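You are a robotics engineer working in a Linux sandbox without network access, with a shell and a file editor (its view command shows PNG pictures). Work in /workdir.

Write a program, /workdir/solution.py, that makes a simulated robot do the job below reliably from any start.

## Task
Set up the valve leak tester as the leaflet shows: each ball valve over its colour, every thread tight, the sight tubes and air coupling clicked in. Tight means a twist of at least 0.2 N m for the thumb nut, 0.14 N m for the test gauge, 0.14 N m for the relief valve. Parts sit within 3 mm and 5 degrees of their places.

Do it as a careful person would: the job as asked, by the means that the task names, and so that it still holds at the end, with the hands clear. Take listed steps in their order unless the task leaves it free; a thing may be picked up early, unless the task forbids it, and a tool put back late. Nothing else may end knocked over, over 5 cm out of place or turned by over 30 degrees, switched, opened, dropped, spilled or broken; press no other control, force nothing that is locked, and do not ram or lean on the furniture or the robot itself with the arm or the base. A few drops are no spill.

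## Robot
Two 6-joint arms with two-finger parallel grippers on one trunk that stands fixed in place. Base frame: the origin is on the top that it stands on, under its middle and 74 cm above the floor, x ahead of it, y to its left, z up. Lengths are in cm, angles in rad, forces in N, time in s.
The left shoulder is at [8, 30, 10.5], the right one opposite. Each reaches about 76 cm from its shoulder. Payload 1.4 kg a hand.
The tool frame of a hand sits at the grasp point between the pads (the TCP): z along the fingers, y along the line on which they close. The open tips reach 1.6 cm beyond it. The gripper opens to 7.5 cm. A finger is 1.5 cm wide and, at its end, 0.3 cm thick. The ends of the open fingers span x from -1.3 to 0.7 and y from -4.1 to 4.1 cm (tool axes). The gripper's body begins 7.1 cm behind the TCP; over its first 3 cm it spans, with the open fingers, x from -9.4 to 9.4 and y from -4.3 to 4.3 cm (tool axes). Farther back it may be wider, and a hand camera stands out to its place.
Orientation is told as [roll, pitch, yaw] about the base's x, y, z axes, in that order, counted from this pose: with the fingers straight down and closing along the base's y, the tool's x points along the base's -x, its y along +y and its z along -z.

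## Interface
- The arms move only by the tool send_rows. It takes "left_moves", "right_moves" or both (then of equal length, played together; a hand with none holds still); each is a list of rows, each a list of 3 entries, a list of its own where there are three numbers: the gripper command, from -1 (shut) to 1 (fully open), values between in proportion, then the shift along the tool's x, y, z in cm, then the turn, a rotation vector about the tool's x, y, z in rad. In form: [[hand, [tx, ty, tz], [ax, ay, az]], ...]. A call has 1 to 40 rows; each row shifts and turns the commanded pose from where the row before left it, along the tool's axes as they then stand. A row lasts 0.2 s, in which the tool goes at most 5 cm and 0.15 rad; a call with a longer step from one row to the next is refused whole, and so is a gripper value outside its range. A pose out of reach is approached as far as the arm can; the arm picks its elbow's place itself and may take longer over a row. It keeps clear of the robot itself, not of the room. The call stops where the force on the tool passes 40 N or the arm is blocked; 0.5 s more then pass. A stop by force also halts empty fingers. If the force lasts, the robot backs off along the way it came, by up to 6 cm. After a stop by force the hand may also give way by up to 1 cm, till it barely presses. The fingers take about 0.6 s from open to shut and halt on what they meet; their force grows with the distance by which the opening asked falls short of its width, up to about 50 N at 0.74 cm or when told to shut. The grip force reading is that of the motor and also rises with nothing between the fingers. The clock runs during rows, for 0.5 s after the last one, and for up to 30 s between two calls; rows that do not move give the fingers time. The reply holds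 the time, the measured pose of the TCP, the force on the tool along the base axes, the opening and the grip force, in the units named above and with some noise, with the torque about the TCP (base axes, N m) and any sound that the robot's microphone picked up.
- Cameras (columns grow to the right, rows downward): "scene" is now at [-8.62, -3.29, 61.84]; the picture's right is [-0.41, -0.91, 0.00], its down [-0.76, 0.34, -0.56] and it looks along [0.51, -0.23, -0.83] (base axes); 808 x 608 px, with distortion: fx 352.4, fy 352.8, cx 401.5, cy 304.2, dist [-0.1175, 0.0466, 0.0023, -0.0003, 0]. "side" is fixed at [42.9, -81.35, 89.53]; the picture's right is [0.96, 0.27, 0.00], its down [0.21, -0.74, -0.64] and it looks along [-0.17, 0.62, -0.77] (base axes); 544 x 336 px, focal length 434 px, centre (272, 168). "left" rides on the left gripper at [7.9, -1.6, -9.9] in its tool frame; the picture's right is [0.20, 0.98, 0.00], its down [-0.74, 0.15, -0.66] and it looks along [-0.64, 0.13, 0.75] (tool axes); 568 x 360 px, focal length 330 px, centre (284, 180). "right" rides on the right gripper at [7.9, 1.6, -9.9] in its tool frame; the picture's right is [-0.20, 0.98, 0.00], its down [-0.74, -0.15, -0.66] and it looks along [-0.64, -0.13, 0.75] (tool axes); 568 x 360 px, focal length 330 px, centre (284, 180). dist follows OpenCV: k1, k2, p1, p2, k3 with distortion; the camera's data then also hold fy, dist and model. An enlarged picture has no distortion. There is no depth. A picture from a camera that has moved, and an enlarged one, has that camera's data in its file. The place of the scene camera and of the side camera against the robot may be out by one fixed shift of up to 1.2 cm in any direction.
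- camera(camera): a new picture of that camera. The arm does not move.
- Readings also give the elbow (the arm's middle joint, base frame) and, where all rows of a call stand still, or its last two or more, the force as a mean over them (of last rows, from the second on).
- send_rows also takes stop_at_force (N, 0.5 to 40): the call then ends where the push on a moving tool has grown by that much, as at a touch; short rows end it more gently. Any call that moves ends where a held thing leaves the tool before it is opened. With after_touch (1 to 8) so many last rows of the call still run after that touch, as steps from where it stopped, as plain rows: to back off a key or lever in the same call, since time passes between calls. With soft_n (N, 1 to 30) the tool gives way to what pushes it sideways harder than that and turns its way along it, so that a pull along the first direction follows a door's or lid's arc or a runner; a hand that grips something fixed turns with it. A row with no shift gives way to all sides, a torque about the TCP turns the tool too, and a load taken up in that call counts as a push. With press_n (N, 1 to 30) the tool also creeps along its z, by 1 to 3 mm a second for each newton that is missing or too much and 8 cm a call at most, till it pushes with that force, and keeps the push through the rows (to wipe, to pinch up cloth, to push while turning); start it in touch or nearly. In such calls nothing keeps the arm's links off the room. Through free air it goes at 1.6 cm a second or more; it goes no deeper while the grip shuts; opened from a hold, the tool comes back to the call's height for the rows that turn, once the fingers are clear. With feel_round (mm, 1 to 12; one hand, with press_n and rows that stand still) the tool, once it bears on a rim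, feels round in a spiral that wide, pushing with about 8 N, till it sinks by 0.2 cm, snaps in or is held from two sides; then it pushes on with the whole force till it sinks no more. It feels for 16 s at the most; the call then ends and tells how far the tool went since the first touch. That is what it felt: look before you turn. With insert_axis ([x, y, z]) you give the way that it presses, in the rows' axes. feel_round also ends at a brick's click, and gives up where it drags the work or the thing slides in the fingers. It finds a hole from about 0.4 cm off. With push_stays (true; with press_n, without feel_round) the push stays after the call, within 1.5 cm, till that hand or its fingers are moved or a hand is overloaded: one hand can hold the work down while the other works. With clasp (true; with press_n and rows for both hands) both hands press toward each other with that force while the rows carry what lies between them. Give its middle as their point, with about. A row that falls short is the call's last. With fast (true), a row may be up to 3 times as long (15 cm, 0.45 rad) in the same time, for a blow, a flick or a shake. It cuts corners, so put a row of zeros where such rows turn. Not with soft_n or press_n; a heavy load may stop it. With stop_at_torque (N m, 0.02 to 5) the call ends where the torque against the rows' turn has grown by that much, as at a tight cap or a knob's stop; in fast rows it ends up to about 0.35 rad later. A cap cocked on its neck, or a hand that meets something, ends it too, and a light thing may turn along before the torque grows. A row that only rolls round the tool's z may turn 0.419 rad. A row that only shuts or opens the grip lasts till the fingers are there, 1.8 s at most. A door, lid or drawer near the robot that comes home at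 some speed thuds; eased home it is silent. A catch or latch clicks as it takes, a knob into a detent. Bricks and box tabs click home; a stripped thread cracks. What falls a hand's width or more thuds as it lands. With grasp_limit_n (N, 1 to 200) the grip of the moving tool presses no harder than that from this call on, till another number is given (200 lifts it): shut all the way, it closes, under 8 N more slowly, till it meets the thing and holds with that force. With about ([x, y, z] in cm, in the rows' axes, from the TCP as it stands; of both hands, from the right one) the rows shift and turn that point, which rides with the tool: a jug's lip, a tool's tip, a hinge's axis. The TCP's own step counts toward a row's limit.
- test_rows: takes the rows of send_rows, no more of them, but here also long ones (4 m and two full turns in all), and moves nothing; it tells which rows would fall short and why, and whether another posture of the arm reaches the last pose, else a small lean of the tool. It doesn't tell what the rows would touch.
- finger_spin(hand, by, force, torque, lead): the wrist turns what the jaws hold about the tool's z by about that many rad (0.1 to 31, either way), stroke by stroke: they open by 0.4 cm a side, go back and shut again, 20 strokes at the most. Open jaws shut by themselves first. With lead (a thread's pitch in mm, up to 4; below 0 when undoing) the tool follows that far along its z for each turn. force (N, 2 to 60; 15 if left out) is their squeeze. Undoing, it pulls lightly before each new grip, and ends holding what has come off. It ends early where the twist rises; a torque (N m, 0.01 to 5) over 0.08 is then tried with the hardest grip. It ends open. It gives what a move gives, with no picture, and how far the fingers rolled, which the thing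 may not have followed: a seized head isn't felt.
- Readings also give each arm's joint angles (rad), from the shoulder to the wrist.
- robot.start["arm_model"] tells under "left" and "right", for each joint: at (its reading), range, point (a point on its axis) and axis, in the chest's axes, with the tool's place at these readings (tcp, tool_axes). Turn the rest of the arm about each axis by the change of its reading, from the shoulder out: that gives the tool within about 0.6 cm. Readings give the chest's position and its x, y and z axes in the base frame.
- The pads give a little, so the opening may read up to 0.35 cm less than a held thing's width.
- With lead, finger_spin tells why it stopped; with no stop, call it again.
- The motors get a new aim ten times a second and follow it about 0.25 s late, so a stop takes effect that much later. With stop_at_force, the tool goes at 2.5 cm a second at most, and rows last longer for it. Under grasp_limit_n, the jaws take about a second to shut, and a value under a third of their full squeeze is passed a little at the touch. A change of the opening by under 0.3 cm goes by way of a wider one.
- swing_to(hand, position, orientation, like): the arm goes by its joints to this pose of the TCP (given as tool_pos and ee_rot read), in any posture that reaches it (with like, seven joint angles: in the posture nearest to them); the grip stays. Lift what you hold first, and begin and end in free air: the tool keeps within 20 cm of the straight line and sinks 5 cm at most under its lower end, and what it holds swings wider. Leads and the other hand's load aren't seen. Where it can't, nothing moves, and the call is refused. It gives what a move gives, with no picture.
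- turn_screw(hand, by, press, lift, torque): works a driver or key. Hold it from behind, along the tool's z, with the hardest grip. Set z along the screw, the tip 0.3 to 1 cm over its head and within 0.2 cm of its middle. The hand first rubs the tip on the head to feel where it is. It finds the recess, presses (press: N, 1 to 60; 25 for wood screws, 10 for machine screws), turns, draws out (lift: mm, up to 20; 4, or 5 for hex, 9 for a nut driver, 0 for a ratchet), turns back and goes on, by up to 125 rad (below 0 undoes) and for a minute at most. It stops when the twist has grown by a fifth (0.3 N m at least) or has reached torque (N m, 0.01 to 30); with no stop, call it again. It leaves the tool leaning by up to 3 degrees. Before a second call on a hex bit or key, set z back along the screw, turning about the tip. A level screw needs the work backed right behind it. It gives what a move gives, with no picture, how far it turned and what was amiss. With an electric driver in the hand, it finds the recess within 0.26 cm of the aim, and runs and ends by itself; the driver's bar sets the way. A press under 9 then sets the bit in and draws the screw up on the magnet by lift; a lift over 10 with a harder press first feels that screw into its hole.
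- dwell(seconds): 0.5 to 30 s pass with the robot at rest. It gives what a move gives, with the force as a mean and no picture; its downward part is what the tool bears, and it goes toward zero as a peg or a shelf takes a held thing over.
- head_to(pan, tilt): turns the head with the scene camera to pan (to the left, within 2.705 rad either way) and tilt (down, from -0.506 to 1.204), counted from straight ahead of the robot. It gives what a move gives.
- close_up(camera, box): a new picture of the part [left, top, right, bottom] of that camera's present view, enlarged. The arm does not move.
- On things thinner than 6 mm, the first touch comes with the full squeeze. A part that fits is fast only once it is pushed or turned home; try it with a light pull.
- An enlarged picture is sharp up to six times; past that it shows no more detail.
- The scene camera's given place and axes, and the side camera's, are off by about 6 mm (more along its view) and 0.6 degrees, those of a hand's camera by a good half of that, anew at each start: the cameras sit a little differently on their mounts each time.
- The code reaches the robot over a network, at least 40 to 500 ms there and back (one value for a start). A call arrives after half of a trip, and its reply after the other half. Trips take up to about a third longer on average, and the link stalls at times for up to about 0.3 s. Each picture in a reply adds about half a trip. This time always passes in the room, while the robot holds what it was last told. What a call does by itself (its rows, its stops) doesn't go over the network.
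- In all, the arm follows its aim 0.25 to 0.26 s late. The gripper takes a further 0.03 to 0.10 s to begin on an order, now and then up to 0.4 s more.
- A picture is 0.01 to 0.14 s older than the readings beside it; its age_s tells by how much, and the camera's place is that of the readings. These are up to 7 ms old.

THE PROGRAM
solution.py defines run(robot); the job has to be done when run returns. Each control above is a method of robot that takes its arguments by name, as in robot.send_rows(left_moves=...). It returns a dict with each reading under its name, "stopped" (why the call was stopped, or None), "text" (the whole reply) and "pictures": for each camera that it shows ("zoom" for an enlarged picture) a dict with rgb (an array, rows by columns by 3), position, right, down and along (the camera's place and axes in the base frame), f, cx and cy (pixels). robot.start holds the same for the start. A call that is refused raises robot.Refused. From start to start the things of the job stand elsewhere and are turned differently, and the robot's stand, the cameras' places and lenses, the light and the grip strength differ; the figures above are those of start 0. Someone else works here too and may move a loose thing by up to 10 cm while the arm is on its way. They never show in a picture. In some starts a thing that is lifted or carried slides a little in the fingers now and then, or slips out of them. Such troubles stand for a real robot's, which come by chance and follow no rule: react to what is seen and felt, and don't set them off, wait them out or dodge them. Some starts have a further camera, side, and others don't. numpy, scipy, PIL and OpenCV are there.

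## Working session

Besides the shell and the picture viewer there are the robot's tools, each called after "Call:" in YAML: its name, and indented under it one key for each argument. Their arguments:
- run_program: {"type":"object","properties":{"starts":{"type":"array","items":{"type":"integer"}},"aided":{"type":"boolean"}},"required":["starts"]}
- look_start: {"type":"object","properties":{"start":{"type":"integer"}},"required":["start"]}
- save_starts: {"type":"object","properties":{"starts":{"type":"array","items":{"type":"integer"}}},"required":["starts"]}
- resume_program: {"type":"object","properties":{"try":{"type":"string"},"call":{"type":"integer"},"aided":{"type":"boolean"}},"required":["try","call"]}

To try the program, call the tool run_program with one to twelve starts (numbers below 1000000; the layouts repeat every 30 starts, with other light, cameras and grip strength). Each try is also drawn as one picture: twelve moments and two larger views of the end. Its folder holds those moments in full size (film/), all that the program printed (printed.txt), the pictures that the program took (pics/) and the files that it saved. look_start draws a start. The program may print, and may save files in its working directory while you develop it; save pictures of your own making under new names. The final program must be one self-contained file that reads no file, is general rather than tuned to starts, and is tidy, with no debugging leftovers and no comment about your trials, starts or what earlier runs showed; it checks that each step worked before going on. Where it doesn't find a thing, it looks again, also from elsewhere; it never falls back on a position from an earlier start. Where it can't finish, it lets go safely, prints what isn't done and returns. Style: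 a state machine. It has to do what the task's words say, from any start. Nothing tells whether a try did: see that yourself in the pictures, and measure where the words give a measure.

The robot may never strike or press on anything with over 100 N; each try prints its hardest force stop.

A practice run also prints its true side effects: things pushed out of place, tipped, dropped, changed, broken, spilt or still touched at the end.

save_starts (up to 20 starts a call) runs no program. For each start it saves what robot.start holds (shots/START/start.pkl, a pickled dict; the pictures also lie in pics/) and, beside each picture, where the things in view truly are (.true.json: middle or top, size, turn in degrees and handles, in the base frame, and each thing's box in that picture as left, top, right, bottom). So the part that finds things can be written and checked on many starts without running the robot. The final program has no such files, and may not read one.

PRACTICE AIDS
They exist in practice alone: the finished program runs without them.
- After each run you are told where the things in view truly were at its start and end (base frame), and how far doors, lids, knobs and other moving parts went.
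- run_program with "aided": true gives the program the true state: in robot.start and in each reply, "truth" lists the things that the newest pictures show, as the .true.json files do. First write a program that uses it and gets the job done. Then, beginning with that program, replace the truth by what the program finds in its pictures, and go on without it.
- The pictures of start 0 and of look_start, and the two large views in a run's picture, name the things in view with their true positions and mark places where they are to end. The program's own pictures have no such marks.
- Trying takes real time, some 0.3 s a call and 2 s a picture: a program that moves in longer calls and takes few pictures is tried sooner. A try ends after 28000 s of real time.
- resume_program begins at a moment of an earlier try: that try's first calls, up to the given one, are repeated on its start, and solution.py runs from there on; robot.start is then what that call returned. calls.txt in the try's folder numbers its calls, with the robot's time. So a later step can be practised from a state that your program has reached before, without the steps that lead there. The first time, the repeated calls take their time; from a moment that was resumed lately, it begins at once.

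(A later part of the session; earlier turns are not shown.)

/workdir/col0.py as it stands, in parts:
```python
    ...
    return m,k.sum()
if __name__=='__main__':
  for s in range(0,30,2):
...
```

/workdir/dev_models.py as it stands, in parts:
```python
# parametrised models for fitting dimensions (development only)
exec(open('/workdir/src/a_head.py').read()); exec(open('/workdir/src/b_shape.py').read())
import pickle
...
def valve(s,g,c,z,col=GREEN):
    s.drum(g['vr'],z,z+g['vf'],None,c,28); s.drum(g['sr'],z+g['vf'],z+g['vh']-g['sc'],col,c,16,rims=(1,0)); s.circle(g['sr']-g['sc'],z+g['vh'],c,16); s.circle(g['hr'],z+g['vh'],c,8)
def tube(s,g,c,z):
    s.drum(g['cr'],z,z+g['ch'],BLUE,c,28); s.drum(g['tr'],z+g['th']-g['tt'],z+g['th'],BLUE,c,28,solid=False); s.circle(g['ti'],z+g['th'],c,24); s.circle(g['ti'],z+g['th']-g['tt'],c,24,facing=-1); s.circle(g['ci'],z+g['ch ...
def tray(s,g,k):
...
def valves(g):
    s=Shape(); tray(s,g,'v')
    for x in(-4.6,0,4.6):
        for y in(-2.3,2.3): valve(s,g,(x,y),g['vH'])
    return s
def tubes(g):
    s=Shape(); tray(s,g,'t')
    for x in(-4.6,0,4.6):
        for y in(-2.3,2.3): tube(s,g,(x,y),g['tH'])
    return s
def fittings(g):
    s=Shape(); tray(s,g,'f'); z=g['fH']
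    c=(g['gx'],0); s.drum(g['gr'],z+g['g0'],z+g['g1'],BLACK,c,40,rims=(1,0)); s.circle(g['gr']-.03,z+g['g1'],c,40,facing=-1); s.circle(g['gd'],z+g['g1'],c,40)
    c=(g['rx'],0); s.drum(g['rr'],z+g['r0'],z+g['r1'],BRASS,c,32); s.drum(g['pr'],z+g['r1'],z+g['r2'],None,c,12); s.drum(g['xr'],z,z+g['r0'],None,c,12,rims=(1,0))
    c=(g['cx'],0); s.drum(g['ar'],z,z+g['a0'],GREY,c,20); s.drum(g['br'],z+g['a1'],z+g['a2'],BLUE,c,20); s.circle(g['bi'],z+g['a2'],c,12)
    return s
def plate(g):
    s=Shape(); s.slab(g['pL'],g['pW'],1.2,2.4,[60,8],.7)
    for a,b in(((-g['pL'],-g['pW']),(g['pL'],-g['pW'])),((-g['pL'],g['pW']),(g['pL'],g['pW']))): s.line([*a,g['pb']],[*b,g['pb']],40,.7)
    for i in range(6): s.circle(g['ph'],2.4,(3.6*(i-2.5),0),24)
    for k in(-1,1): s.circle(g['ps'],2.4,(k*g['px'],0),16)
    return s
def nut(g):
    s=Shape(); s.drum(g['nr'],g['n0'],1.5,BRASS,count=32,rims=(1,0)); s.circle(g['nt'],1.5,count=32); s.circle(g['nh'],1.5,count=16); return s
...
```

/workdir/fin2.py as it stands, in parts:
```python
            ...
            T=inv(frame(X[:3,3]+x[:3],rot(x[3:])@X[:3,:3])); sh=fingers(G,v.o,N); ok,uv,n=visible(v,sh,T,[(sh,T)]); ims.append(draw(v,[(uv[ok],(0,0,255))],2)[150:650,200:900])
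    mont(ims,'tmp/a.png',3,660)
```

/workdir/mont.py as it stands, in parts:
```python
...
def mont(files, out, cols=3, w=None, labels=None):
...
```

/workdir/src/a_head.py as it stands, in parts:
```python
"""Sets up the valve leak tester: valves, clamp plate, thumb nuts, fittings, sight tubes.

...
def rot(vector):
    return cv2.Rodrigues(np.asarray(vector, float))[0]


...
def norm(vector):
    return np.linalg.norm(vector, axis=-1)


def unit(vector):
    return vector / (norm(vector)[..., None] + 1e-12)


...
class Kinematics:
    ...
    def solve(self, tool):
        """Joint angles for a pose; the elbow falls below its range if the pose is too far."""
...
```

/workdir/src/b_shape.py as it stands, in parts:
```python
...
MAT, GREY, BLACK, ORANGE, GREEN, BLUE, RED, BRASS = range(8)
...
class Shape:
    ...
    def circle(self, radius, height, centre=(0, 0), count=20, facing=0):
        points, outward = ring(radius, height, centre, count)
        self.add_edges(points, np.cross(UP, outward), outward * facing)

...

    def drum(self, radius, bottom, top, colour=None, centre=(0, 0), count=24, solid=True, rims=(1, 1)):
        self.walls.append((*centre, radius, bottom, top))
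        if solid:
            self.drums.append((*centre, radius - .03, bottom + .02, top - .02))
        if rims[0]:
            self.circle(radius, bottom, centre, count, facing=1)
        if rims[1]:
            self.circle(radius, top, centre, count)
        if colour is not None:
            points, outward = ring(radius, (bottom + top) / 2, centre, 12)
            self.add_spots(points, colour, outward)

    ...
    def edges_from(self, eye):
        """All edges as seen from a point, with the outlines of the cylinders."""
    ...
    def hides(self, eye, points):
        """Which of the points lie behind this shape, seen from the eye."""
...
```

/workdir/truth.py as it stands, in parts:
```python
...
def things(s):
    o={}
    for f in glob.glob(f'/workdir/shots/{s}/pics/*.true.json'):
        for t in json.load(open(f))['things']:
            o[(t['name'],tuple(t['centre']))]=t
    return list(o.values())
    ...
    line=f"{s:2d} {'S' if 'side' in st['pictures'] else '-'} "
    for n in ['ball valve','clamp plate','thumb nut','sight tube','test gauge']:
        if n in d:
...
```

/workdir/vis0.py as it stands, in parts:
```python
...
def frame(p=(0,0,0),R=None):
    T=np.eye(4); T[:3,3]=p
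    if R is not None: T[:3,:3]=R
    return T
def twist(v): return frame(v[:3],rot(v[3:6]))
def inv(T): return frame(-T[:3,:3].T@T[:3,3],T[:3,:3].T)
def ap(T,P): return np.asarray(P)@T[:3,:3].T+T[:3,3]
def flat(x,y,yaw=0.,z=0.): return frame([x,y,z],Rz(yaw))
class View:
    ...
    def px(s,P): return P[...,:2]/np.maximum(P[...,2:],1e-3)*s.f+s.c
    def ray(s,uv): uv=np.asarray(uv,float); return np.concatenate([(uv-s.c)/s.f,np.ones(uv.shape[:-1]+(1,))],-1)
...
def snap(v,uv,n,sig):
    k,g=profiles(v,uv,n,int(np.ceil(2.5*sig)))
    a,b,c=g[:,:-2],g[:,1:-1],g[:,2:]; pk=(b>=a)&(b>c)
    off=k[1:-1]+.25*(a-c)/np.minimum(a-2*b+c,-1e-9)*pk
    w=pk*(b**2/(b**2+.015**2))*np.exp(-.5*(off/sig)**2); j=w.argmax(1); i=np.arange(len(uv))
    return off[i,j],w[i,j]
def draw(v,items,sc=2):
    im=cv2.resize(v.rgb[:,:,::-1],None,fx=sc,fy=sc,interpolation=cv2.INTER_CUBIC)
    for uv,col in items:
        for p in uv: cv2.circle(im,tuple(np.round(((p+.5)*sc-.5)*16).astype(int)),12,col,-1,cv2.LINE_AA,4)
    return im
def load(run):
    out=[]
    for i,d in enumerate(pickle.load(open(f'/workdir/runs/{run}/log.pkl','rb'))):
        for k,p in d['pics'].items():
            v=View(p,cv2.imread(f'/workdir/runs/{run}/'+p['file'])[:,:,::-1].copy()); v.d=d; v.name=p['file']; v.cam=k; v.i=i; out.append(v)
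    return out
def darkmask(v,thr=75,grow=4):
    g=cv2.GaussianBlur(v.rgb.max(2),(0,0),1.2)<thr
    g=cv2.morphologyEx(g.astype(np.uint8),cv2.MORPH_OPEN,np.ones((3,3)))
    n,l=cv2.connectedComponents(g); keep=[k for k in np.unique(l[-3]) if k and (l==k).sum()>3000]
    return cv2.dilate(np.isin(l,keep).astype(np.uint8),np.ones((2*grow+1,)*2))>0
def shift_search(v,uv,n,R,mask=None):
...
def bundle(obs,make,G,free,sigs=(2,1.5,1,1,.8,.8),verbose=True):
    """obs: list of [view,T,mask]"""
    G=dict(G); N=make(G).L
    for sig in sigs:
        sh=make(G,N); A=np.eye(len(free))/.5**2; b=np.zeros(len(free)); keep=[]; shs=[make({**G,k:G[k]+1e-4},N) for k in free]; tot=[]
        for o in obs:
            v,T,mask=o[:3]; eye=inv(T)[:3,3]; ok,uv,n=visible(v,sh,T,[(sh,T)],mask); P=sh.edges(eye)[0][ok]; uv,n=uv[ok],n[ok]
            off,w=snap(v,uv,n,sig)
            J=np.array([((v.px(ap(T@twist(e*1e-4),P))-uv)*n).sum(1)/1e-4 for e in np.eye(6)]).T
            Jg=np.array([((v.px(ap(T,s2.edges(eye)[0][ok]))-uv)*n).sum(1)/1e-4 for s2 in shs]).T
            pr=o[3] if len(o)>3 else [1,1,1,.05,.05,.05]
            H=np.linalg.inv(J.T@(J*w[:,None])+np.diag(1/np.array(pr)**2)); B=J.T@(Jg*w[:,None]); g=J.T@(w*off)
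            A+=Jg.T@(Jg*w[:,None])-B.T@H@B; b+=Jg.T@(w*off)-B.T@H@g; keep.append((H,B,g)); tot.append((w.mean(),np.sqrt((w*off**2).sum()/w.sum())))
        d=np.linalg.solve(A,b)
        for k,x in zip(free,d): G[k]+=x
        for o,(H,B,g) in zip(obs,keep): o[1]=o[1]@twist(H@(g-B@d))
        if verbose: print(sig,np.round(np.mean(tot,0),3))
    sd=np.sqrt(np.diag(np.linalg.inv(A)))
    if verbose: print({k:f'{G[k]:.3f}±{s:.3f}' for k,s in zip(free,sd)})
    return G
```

```bash
cd /workdir; cat > dev_fit.py <<'E'
import vis0; from vis0 import load, snap, shift_search, darkmask, draw, twist, inv, ap, flat; from mont import mont
from dev_models import *; import truth,sys
def vis(v,sh,T,mask):
    eye=inv(T)[:3,3]; E=sh.edges_from(eye); P,D,N=E[:,:3],E[:,3:6],E[:,6:]; Q=ap(T,P); uv=v.px(Q)
    ok=(Q[:,2]>2)&(uv>3).all(1)&(uv<[v.w-4,v.h-4]).all(1)&(((eye-P)*N).sum(1)>=0)&~sh.hides(eye,P)
    if mask is not None: ok[ok]=~mask[uv[ok,1].round().astype(int),uv[ok,0].round().astype(int)]
    t=unit(v.px(ap(T,P+D*.01))-uv); return ok,P[ok],uv[ok],np.c_[-t[:,1],t[:,0]][ok]
def refine(v,sh,T,mask,sigs,prior=(1,1,1,.05,.05,.05)):
    for sig in sigs:
        ok,P,uv,n=vis(v,sh,T,mask)
        if len(P)<20: return T,0
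        off,w=snap(v,uv,n,sig); C=frame(P.mean(0))
        J=np.array([((v.px(ap(T@C@twist(e*1e-4)@inv(C),P))-uv)*n).sum(1)/1e-4 for e in np.eye(6)]).T
        d=np.linalg.solve(J.T@(J*w[:,None])/sig**2+np.diag(1/np.array(prior)**2),J.T@(w*off)/sig**2); T=T@C@twist(d)@inv(C)
    return T,w.mean()
def lock(v,sh,T0,mask,R=60,k=1):
    best=(0,T0); rng=np.random.default_rng(0)
    for i in range(12):
        T=T0@twist(np.r_[0,0,rng.normal()*1.,rng.normal(size=3)*.04]*(i>0))
        ok,P,uv,n=vis(v,sh,T,None)
        if len(P)<30: continue
        d,_=shift_search(v,uv,n,R,mask); m=uv.mean(0); a,b=unit(v.ray(m)),unit(v.ray(m+d)); T=frame(axes=rot(np.cross(a,b)))@T
        T,q=refine(v,sh,T,mask,np.array((4,3,3,2,2,1.5,1.5,1.5))*k)
        if q>best[0]: best=(q,T)
    return best[1],best[0]
def bundle(obs,make,G,free,sigs,pri=.3):
    G=dict(G); G0=dict(G)
    for sig in sigs:
        sh=make(G); A=np.eye(len(free))/pri**2; b=-A@np.array([G[k]-G0[k] for k in free]); keep=[]; shs=[make({**G,k:G[k]+1e-4}) for k in free]; tot=[]
        for v,T,mask in obs:
            eye=inv(T)[:3,3]; ok,P,uv,n=vis(v,sh,T,mask); off,w=snap(v,uv,n,sig*v.k)
            J=np.array([((v.px(ap(T@twist(e*1e-4),P))-uv)*n).sum(1)/1e-4 for e in np.eye(6)]).T
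            Jg=np.array([((v.px(ap(T,s2.edges_from(eye)[ok,:3]))-uv)*n).sum(1)/1e-4 for s2 in shs]).T
            H=np.linalg.inv(J.T@(J*w[:,None])+np.diag(1/np.array([1,1,1,.05,.05,.05])**2)); B=J.T@(Jg*w[:,None]); g=J.T@(w*off)
            A+=Jg.T@(Jg*w[:,None])-B.T@H@B; b+=Jg.T@(w*off)-B.T@H@g; keep.append((H,B,g)); tot.append((w.mean(),np.sqrt((w*off**2).sum()/w.sum())))
        d=np.linalg.solve(A,b)
        for k,x in zip(free,d): G[k]+=x
        for o,(H,B,g) in zip(obs,keep): o[1]=o[1]@twist(H@(g-B@d))
    sd=np.sqrt(np.diag(np.linalg.inv(A))); print(np.round(np.mean(tot,0),3),{k:f'{G[k]:.3f}±{s:.3f}' for k,s in zip(free,sd)})
    return G
def place(s,kind):
    T=truth.things(s); g=lambda n:[t for t in T if t['name']==n]
    if kind in('valves','tubes'):
        P=np.array([t['centre'] for t in g('ball valve' if kind=='valves' else 'sight tube')])[:,:2]; c=P.mean(0); u=np.linalg.svd(P-c)[2][0]; return flat(*c,np.arctan2(u[1],u[0]))
    t=g('test gauge' if kind=='fittings' else 'clamp plate')[0]; return flat(*t['centre'][:2],np.radians(t['yaw']))
def collect(kind,names,make):
    obs=[]
    for s in (2,3,6,7):
        M=place(s,kind); prev=None
        for v in load(f'006_start{s}'):
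            if v.name[:4] not in names: continue
            v.k=1 if v.cam!='zoom' else 1.5; m=darkmask(v)
            if v.cam=='zoom' and prev is not None and norm(prev[0].T[:3,3]-v.T[:3,3])<.2: T,q=refine(v,make(G),inv(v.T)@prev[0].T@prev[1],m,(5,4,3,2,2))
            else: T,q=lock(v,make(G),inv(v.T)@M,m)
            print(s,v.name[:9],round(q,2),end='; '); prev=[v,T,m]; obs.append(prev)
    print(); return obs
def show(obs,sh,out='tmp/a.png',cols=3):
    mont([draw(v,[(vis(v,sh,T,m)[2],(0,0,255))],2) for v,T,m in obs],out,cols,2000//cols)
if __name__=='__main__':
    o=collect('valves',('x003','x004'),valves); G.update(bundle(o,valves,G,'vr vf sr sc vh hr vL vW'.split(),(3,3,2,2,1.5,1,1,1))); ims=o[1:4:2]; sh=[valves(G)]*2
    o=collect('tubes',('x012','x013'),tubes); G.update(bundle(o,tubes,G,'cr ch tr th tt ti ci tL tW'.split(),(3,3,2,2,1.5,1,1,1))); ims+=o[1:4:2]; sh+=[tubes(G)]*2
    o=collect('fittings',('x025','x026','x027'),fittings); G.update(bundle(o,fittings,G,'fL fW gx g0 g1 gd rx rr r0 r1 pr r2 cx ar a0 br a1 a2 bi'.split(),(4,4,3,3,2,2,1.5,1,1,1))); ims+=[o[2],o[4]]; sh+=[fittings(G)]*2
    pickle.dump(G,open('tmp/G.pkl','wb'))
    mont([draw(v,[(vis(v,s,T,m)[2],(0,0,255))],2) for (v,T,m),s in zip(ims,sh)],'tmp/a.png',2,1000)
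E
time python3 dev_fit.py
```

```text
2 x003_cam_ 0.71; 2 x004_zoom 0.59; 3 x003_cam_ 0.7; 3 x004_zoom 0.58; 6 x003_cam_ 0.65; 6 x004_zoom 0.57; 7 x003_cam_ 0.69; 7 x004_zoom 0.6; 
[0.772 0.567] {'vr': '1.347±0.001', 'vf': '0.101±0.005', 'sr': '0.612±0.002', 'sc': '0.072±0.003', 'vh': '1.641±0.006', 'hr': '0.162±0.002', 'vL': '6.780±0.006', 'vW': '4.408±0.003'}
2 x012_cam_ 0.71; 2 x013_zoom 0.65; 3 x012_cam_ 0.72; 3 x013_zoom 0.65; 6 x012_cam_ 0.7; 6 x013_zoom 0.65; 7 x012_cam_ 0.71; 7 x013_zoom 0.66; 
[0.78  0.438] {'cr': '1.286±0.001', 'ch': '0.825±0.006', 'tr': '1.041±0.001', 'th': '5.252±0.008', 'tt': '0.256±0.004', 'ti': '0.770±0.001', 'ci': '0.994±0.002', 'tL': '6.812±0.005', 'tW': '4.409±0.003'}
2 x025_cam_ 0.73; 2 x026_zoom 0.65; 2 x027_zoom 0.63; 3 x025_cam_ 0.69; 3 x026_zoom 0.57; 3 x027_zoom 0.57; 6 x025_cam_ 0.67; 6 x026_zoom 0.59; 6 x027_zoom 0.63; 7 x025_cam_ 0.71; 7 x026_zoom 0.63; 7 x027_zoom 0.67; 
[0.778 0.529] {'fL': '7.032±0.018', 'fW': '1.820±0.005', 'gx': '-0.035±0.012', 'g0': '0.661±0.017', 'g1': '2.894±0.017', 'gd': '2.036±0.006', 'rx': '-5.349±0.017', 'rr': '1.360±0.004', 'r0': '1.602±0.021', 'r1': '2.770±0.020', 'pr': '0.403±0.004', 'r2': '3.089±0.023', 'cx': '5.309±0.015', 'ar': '0.895±0.005', 'a0': '2.160±0.015', 'br': '0.852±0.004', 'a1': '2.100±0.300', 'a2': '2.558±0.014', 'bi': '0.411±0.005'}
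real	0m49.617s
user	0m45.178s
sys	0m4.564s
```

View /workdir/tmp/a.png

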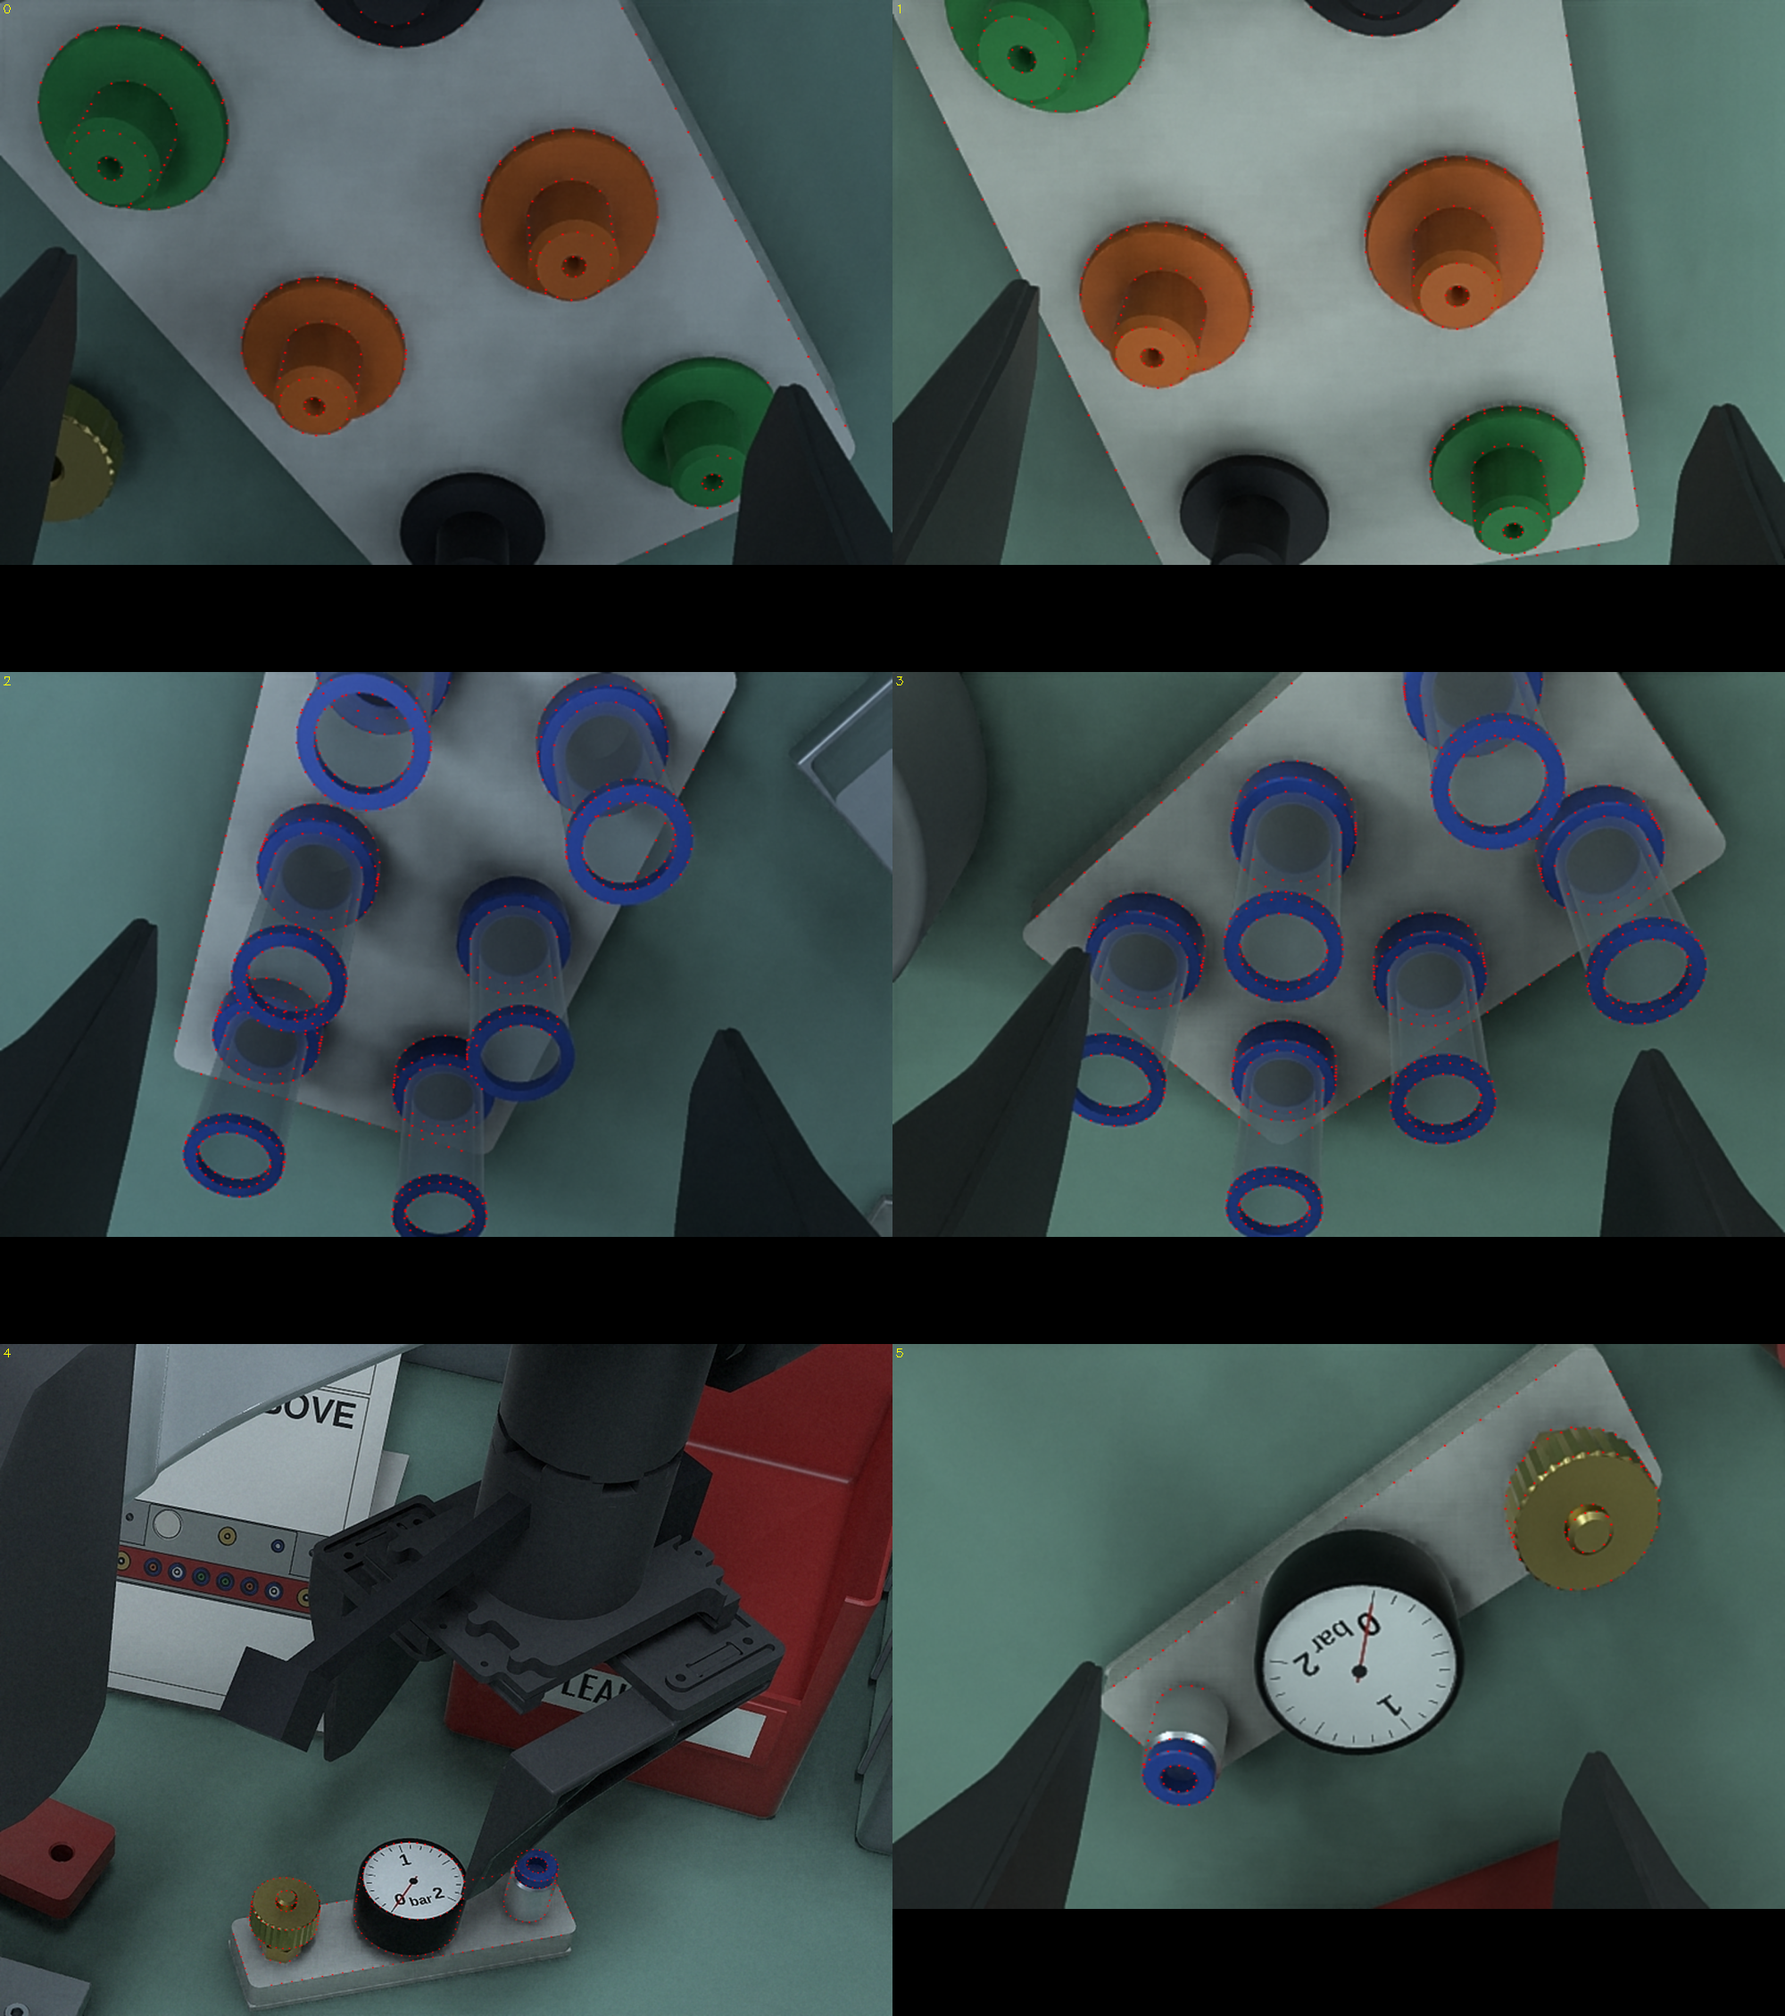

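```bash
cd /workdir; python3 - <<'E'
import re
s=open('dev_models.py').read()
s=s.replace("valve(s,g,(x,y),g['vH'])","valve(s,g,(x,y),4.0-g['vh'])").replace("tube(s,g,(x,y),g['tH'])","tube(s,g,(x,y),6.9-g['th'])")
s=s.replace("z=g['fH']\n","z=1.7\n").replace("s.drum(g['xr'],z,z+g['r0'],None,c,12,rims=(1,0))","s.drums.append((*c,.7,0,3.2))").replace("s.drum(g['ar'],z,z+g['a0']","s.drum(g['ar'],z+g['ab'],z+g['a0']")
s=s.replace("s.drum(g['br'],z+g['a1'],z+g['a2'],BLUE,c,20)","s.drum(g['br'],z+g['a0']+.05,z+g['a2'],BLUE,c,20,rims=(0,1))")
s+="G.update(vf=.28,sr=.62,vh=1.75,vL=6.8,vW=4.4,vH=2.1,cr=1.28,ch=.82,tr=1.04,th=5.25,tt=.26,ti=.77,ci=1.,tL=6.8,tW=4.4,tH=1.65,fL=6.65,fW=1.72,rx=-5,cx=5,ab=0.,a0=2.05,a2=2.45,g0=.65)\n"
open('dev_models.py','w').write(s)
s=open('dev_fit.py').read()
s=s.replace("m=darkmask(v)","m=fmask(v)").replace("def collect","""import fin2
FG=pickle.load(open('tmp/finG.pkl','rb'))
def fmask(v):
    m=darkmask(v); n,l=cv2.connectedComponents(cv2.erode(m.astype(np.uint8),np.ones((25,25)))); keep=[k for k in np.unique(l[-15]) if k]
    m[:(150 if v.cam!='zoom' else 1000),200:360]=False
    if v.cam=='zoom': m[:,130:420]=False
    return m
def collect""")
s=s.replace("'vr vf sr sc vh hr vL vW'","'vr vf sr sc vh hr vL vW vH'").replace("ci tL tW'","ci tL tW tH'").replace("'fL fW gx g0 g1 gd rx rr r0 r1 pr r2 cx ar a0 br a1 a2 bi'","'fL fW fH gr gx g0 gd rr r0 r1 pr r2 ar ab a0 br a2 bi'").replace("(3,3,2,2,1.5,1,1,1))); ims=o[1:4:2]","(1.5,1.5,1,1,1,1))); ims=o[1:2]").replace("sh=[valves(G)]*2","sh=[valves(G)]")
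s=s.replace("; ims+=o[1:4:2]; sh+=[tubes(G)]*2","").replace("ims+=[o[2],o[4]]; sh+=[fittings(G)]*2","ims+=[o[4]]; sh+=[fittings(G)]")
s=s.replace("    pickle.dump(G","""    o=collect('plate',('x001','x006'),plate); o=[x for x in o if refine(x[0],plate(G),x[1],x[2],[1.5])[1]>.5]; G.update(bundle(o,plate,G,'pL pW ph ps px'.split(),(2,2,1.5,1,1,1))); ims+=o[1:3]; sh+=[plate(G)]*2
    pickle.dump(G""")
open('dev_fit.py','w').write(s)
E
time python3 dev_fit.py
```

```text
2 x003_cam_ 0.79; 2 x004_zoom 0.71; 3 x003_cam_ 0.82; 3 x004_zoom 0.74; 6 x003_cam_ 0.73; 6 x004_zoom 0.63; 7 x003_cam_ 0.78; 7 x004_zoom 0.68; 
[0.783 0.528] {'vr': '1.350±0.001', 'vf': '0.080±0.006', 'sr': '0.622±0.002', 'sc': '0.084±0.003', 'vh': '1.612±0.006', 'hr': '0.162±0.002', 'vL': '6.819±0.006', 'vW': '4.411±0.003', 'vH': '2.282±0.007'}
2 x012_cam_ 0.83; 2 x013_zoom 0.82; 3 x012_cam_ 0.83; 3 x013_zoom 0.81; 6 x012_cam_ 0.81; 6 x013_zoom 0.82; 7 x012_cam_ 0.81; 7 x013_zoom 0.8; 
[0.785 0.425] {'cr': '1.289±0.001', 'ch': '0.796±0.008', 'tr': '1.041±0.001', 'th': '5.227±0.009', 'tt': '0.257±0.004', 'ti': '0.770±0.001', 'ci': '0.997±0.002', 'tL': '6.823±0.005', 'tW': '4.413±0.003', 'tH': '1.609±0.010'}
2 x025_cam_ 0.86; 2 x026_zoom 0.8; 2 x027_zoom 0.79; 3 x025_cam_ 0.84; 3 x026_zoom 0.8; 3 x027_zoom 0.76; 6 x025_cam_ 0.76; 6 x026_zoom 0.72; 6 x027_zoom 0.82; 7 x025_cam_ 0.85; 7 x026_zoom 0.81; 7 x027_zoom 0.85; 
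[0.834 0.44 ] {'fL': '6.603±0.007', 'fW': '1.708±0.003', 'fH': '1.691±0.011', 'gr': '2.085±0.003', 'gx': '0.001±0.004', 'g0': '0.856±0.009', 'gd': '1.901±0.003', 'rr': '1.279±0.003', 'r0': '1.567±0.017', 'r1': '2.698±0.009', 'pr': '0.383±0.003', 'r2': '3.015±0.012', 'ar': '0.851±0.004', 'ab': '0.012±0.015', 'a0': '2.066±0.011', 'br': '0.798±0.003', 'a2': '2.425±0.008', 'bi': '0.385±0.004'}
2 x001_cam_ 0.95; 2 x006_zoom 0.9; 3 x001_cam_ 0.9; 3 x006_zoom 0.88; 6 x001_cam_ 0.9; 6 x006_zoom 0.88; 7 x001_cam_ 0.96; 7 x006_zoom 0.9; 
[0.902 0.377] {'pL': '15.212±0.013', 'pW': '2.200±0.007', 'ph': '1.023±0.003', 'ps': '0.431±0.006', 'px': '13.797±0.012'}
real	1m13.581s
user	1m7.433s
sys	0m6.279s
```

View /workdir/tmp/a.png

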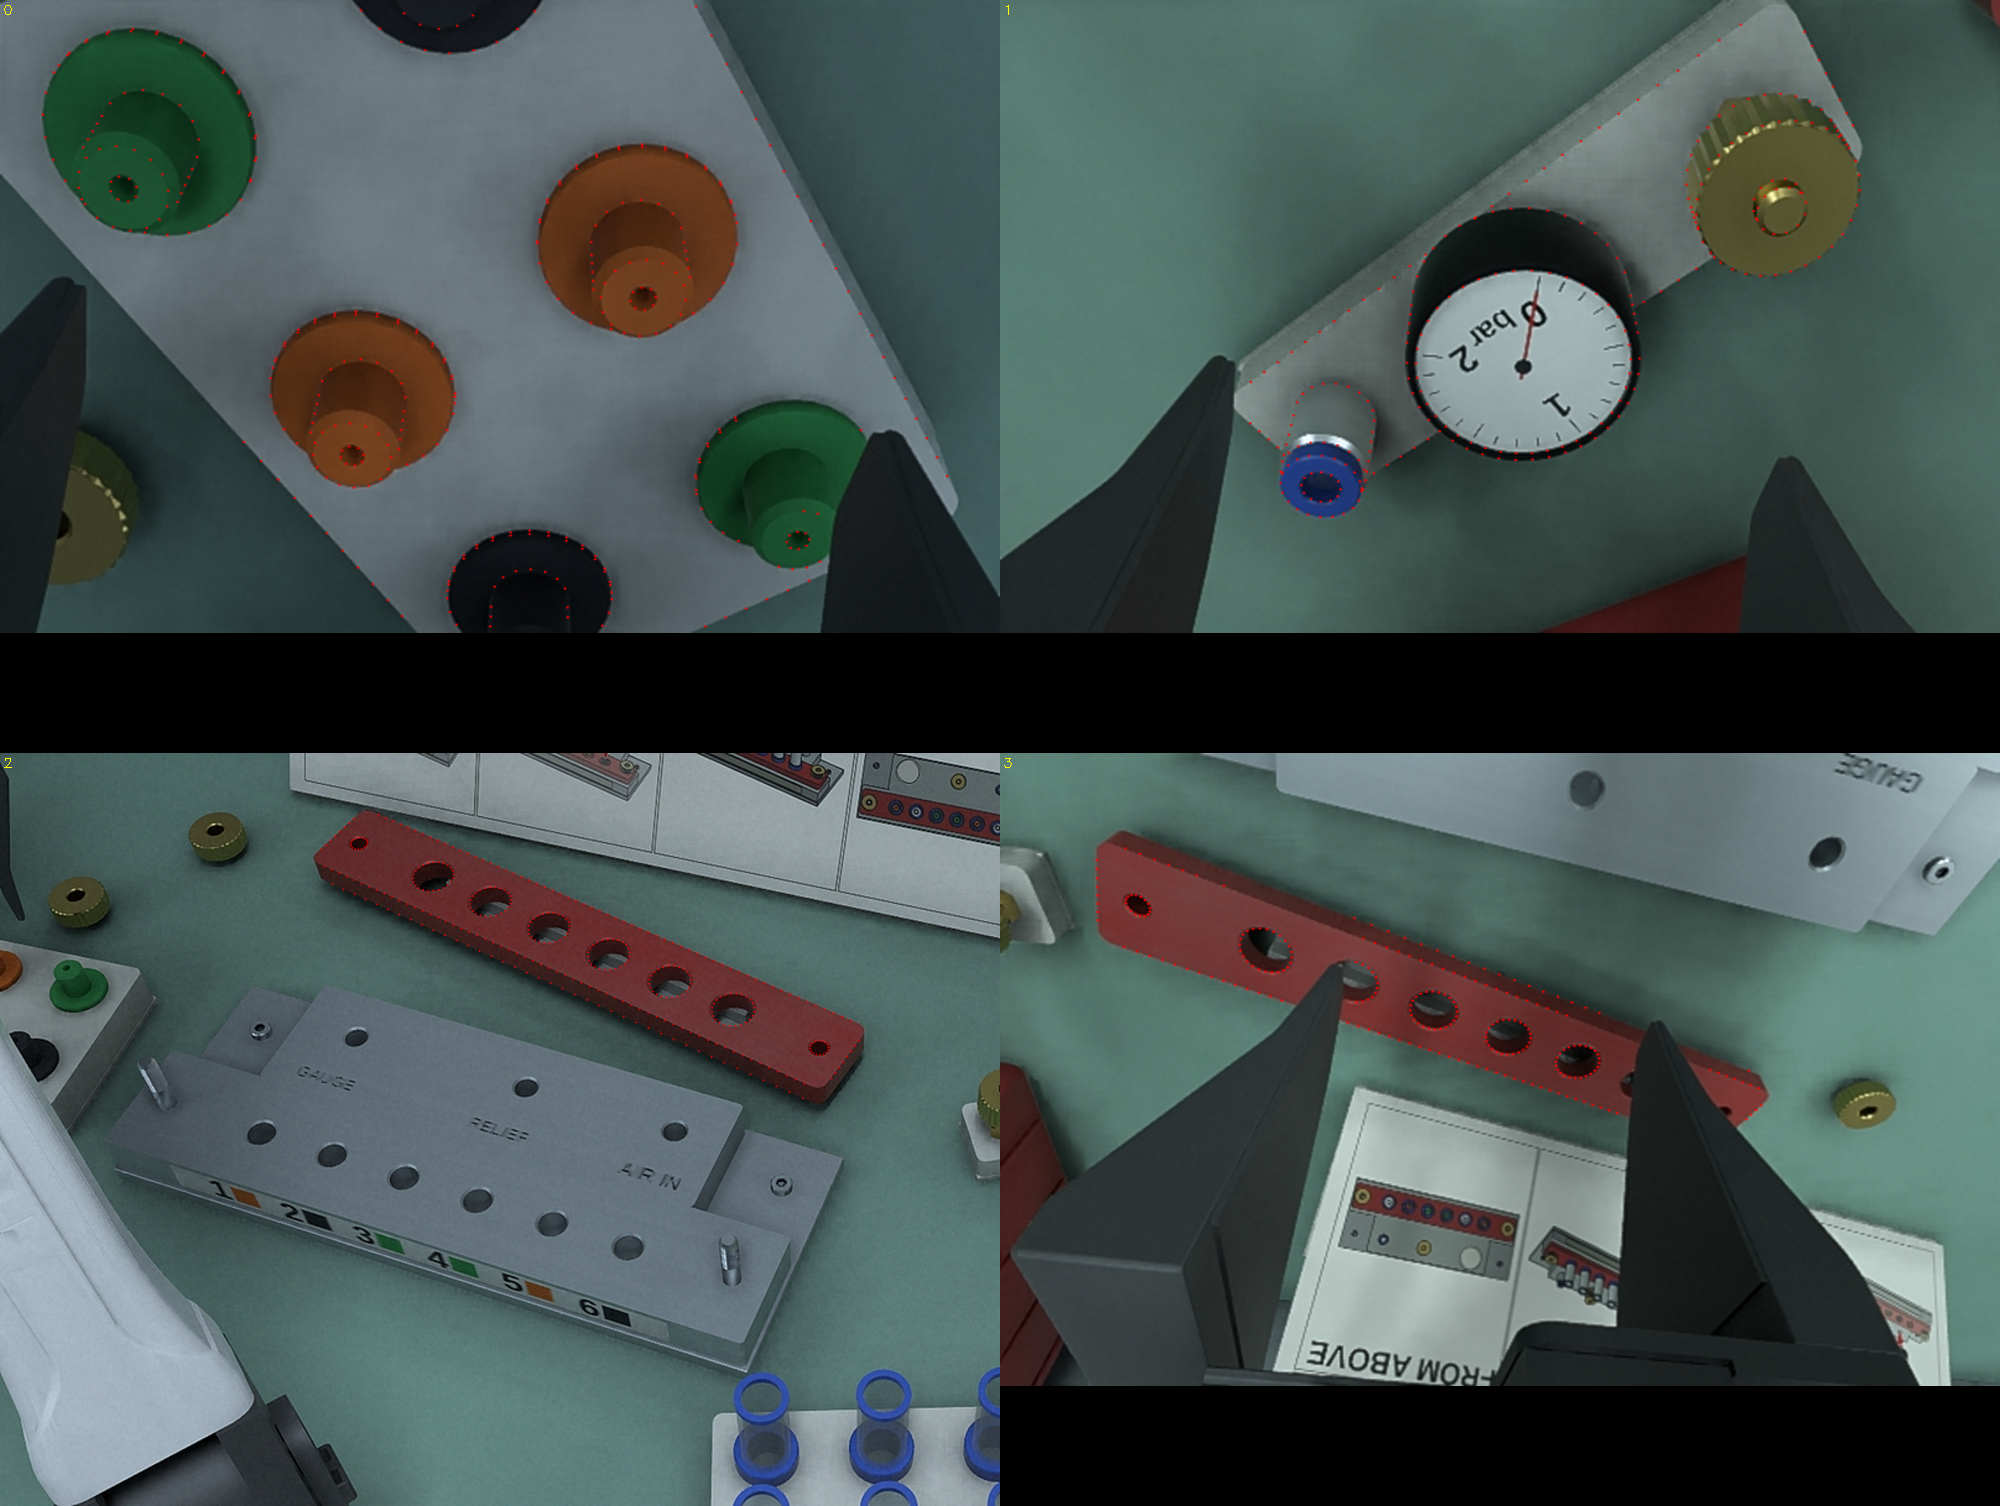

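```bash
cd /workdir; python3 - <<'E'
s=open('src/b_shape.py').read()
s=s.replace("count=24, solid=True, rims=(1, 1)):\n","count=24, solid=True, rims=(1, 0)):\n        \"\"\"A cylinder; of each rim the near half (1), far half (-1), all (0) or nothing (None) shows.\"\"\"\n")
s=s.replace("""        if rims[0]:
            self.circle(radius, bottom, centre, count, facing=1)
        if rims[1]:
            self.circle(radius, top, centre, count)
""","""        for height, facing in zip((bottom, top), rims):
            if facing is not None:
                self.circle(radius, height, centre, count, facing)
""")
open('src/b_shape.py','w').write(s)
s=open('dev_models.py').read()
s=s.replace("rims=(1,0)","rims=(1,None)").replace("rims=(0,1)","rims=(None,0)")
s=s.replace("s.drum(g['vr'],z,z+g['vf'],None,c,28)","s.drum(g['vr'],z,z+g['vf'],None,c,28,rims=(1,-1))").replace("s.circle(g['sr']-g['sc'],z+g['vh'],c,16)","s.circle(g['sr']-g['sc'],z+g['vh'],c,16,-1)")
s=s.replace("BLUE,c,28,solid=False); s.circle(g['ti'],z+g['th'],c,24)","BLUE,c,28,solid=False,rims=(1,-1)); s.circle(g['ti'],z+g['th'],c,24,1)").replace("BLUE,c,28); s.drum","BLUE,c,28,rims=(1,-1)); s.drum").replace("; s.circle(g['ci'],z+g['ch'],c,16)","")
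s+="G.update(pickle.load(open('/workdir/tmp/G.pkl','rb'))); G.update(vf=.25,vh=1.7,pb=1.4)\n"
open('dev_models.py','w').write(s)
E
cat > dev_fit2.py <<'E'
from dev_fit import *
def lock1(v,sh,T0,mask,R=60,k=1):
    ok,P,uv,n=vis(v,sh,T0,None); d,_=shift_search(v,uv,n,R,mask); m=uv.mean(0); a,b=unit(v.ray(m)),unit(v.ray(m+d)); T=frame(axes=rot(np.cross(a,b)))@T0
    return refine(v,sh,T,mask,(4,3,3,2,2,1.5,1.5),prior=(1,1,1,.01,.01,.01))
o=collect('valves',('x003','x004'),valves); G.update(bundle(o,valves,G,'vr vf sr sc vh hr vL vW vH'.split(),(1.5,1.5,1,1,1,1))); ims=o[1:2]; sh=[valves(G)]
o=collect('tubes',('x012','x013'),tubes); G.update(bundle(o,tubes,G,'cr ch tr th tt ti tL tW tH'.split(),(2,1.5,1,1,1)))
o=collect('plate',('x001','x006'),plate); G.update(bundle(o,plate,G,'pL pW ph ps px pb'.split(),(2,2,1.5,1,1,1)))
o=[]
for s in (2,3,6,7):
    V=load(f'006_start{s}'); a=[v for v in V if v.name[:4]=='x008'][0]; b=[v for v in V if v.name[:4]=='x009'][0]; b.k=2
    c=[t for t in pickle.load(open(f'runs/006_start{s}/log.pkl','rb'))[a.i]['truth'] if t['name']=='thumb nut']
    c=min(c,key=lambda t:norm(a.px(ap(inv(a.T),t['centre']))-[284,100]))['centre']
    T,q=lock1(a,nut(G),inv(a.T)@flat(*c[:2]),None); T,q2=refine(b,nut(G),inv(b.T)@a.T@T,None,(8,6,4,3,3),prior=(1,1,1,.01,.01,.01)); print(q,q2); o.append([b,T,None])
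G.update(bundle(o,nut,G,'n0 nt nh'.split(),(3,2,2,1.5,1,1))); ims+=o[:3]; sh+=[nut(G)]*3
pickle.dump(G,open('tmp/G2.pkl','wb'))
mont([draw(v,[(vis(v,s,T,m)[2],(0,0,255))],2) for (v,T,m),s in zip(ims,sh)],'tmp/a.png',2,800)
E
time python3 dev_fit2.py
```

```text
2 x003_cam_ 0.84; 2 x004_zoom 0.8; 3 x003_cam_ 0.87; 3 x004_zoom 0.83; 6 x003_cam_ 0.8; 6 x004_zoom 0.76; 7 x003_cam_ 0.84; 7 x004_zoom 0.81; 
[0.838 0.383] {'vr': '1.323±0.002', 'vf': '0.227±0.009', 'sr': '0.641±0.002', 'sc': '0.095±0.003', 'vh': '1.662±0.007', 'hr': '0.162±0.002', 'vL': '6.814±0.006', 'vW': '4.409±0.003', 'vH': '2.298±0.008'}
2 x012_cam_ 0.88; 2 x013_zoom 0.87; 3 x012_cam_ 0.91; 3 x013_zoom 0.89; 6 x012_cam_ 0.89; 6 x013_zoom 0.89; 7 x012_cam_ 0.89; 7 x013_zoom 0.87; 
[0.874 0.288] {'cr': '1.279±0.002', 'ch': '0.848±0.012', 'tr': '1.031±0.002', 'th': '5.264±0.010', 'tt': '0.296±0.007', 'ti': '0.778±0.002', 'tL': '6.822±0.005', 'tW': '4.412±0.003', 'tH': '1.599±0.011'}
2 x001_cam_ 0.42; 2 x006_zoom 0.88; 3 x001_cam_ 0.91; 3 x006_zoom 0.88; 6 x001_cam_ 0.89; 6 x006_zoom 0.9; 7 x001_cam_ 0.95; 7 x006_zoom 0.88; 
[0.833 0.421] {'pL': '15.210±0.013', 'pW': '2.213±0.010', 'ph': '1.026±0.003', 'ps': '0.432±0.006', 'px': '13.796±0.012', 'pb': '1.232±0.017'}
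0.7756719658645996 0.7734653479397096
0.8235498062376316 0.7491615167329052
0.8093869926955942 0.7079969599661653
0.8205306717768349 0.7370018723438579
[0.799 0.695] {'n0': '0.632±0.009', 'nt': '1.279±0.003', 'nh': '0.475±0.002'}
real	0m45.215s
user	0m41.744s
sys	0m3.701s
```

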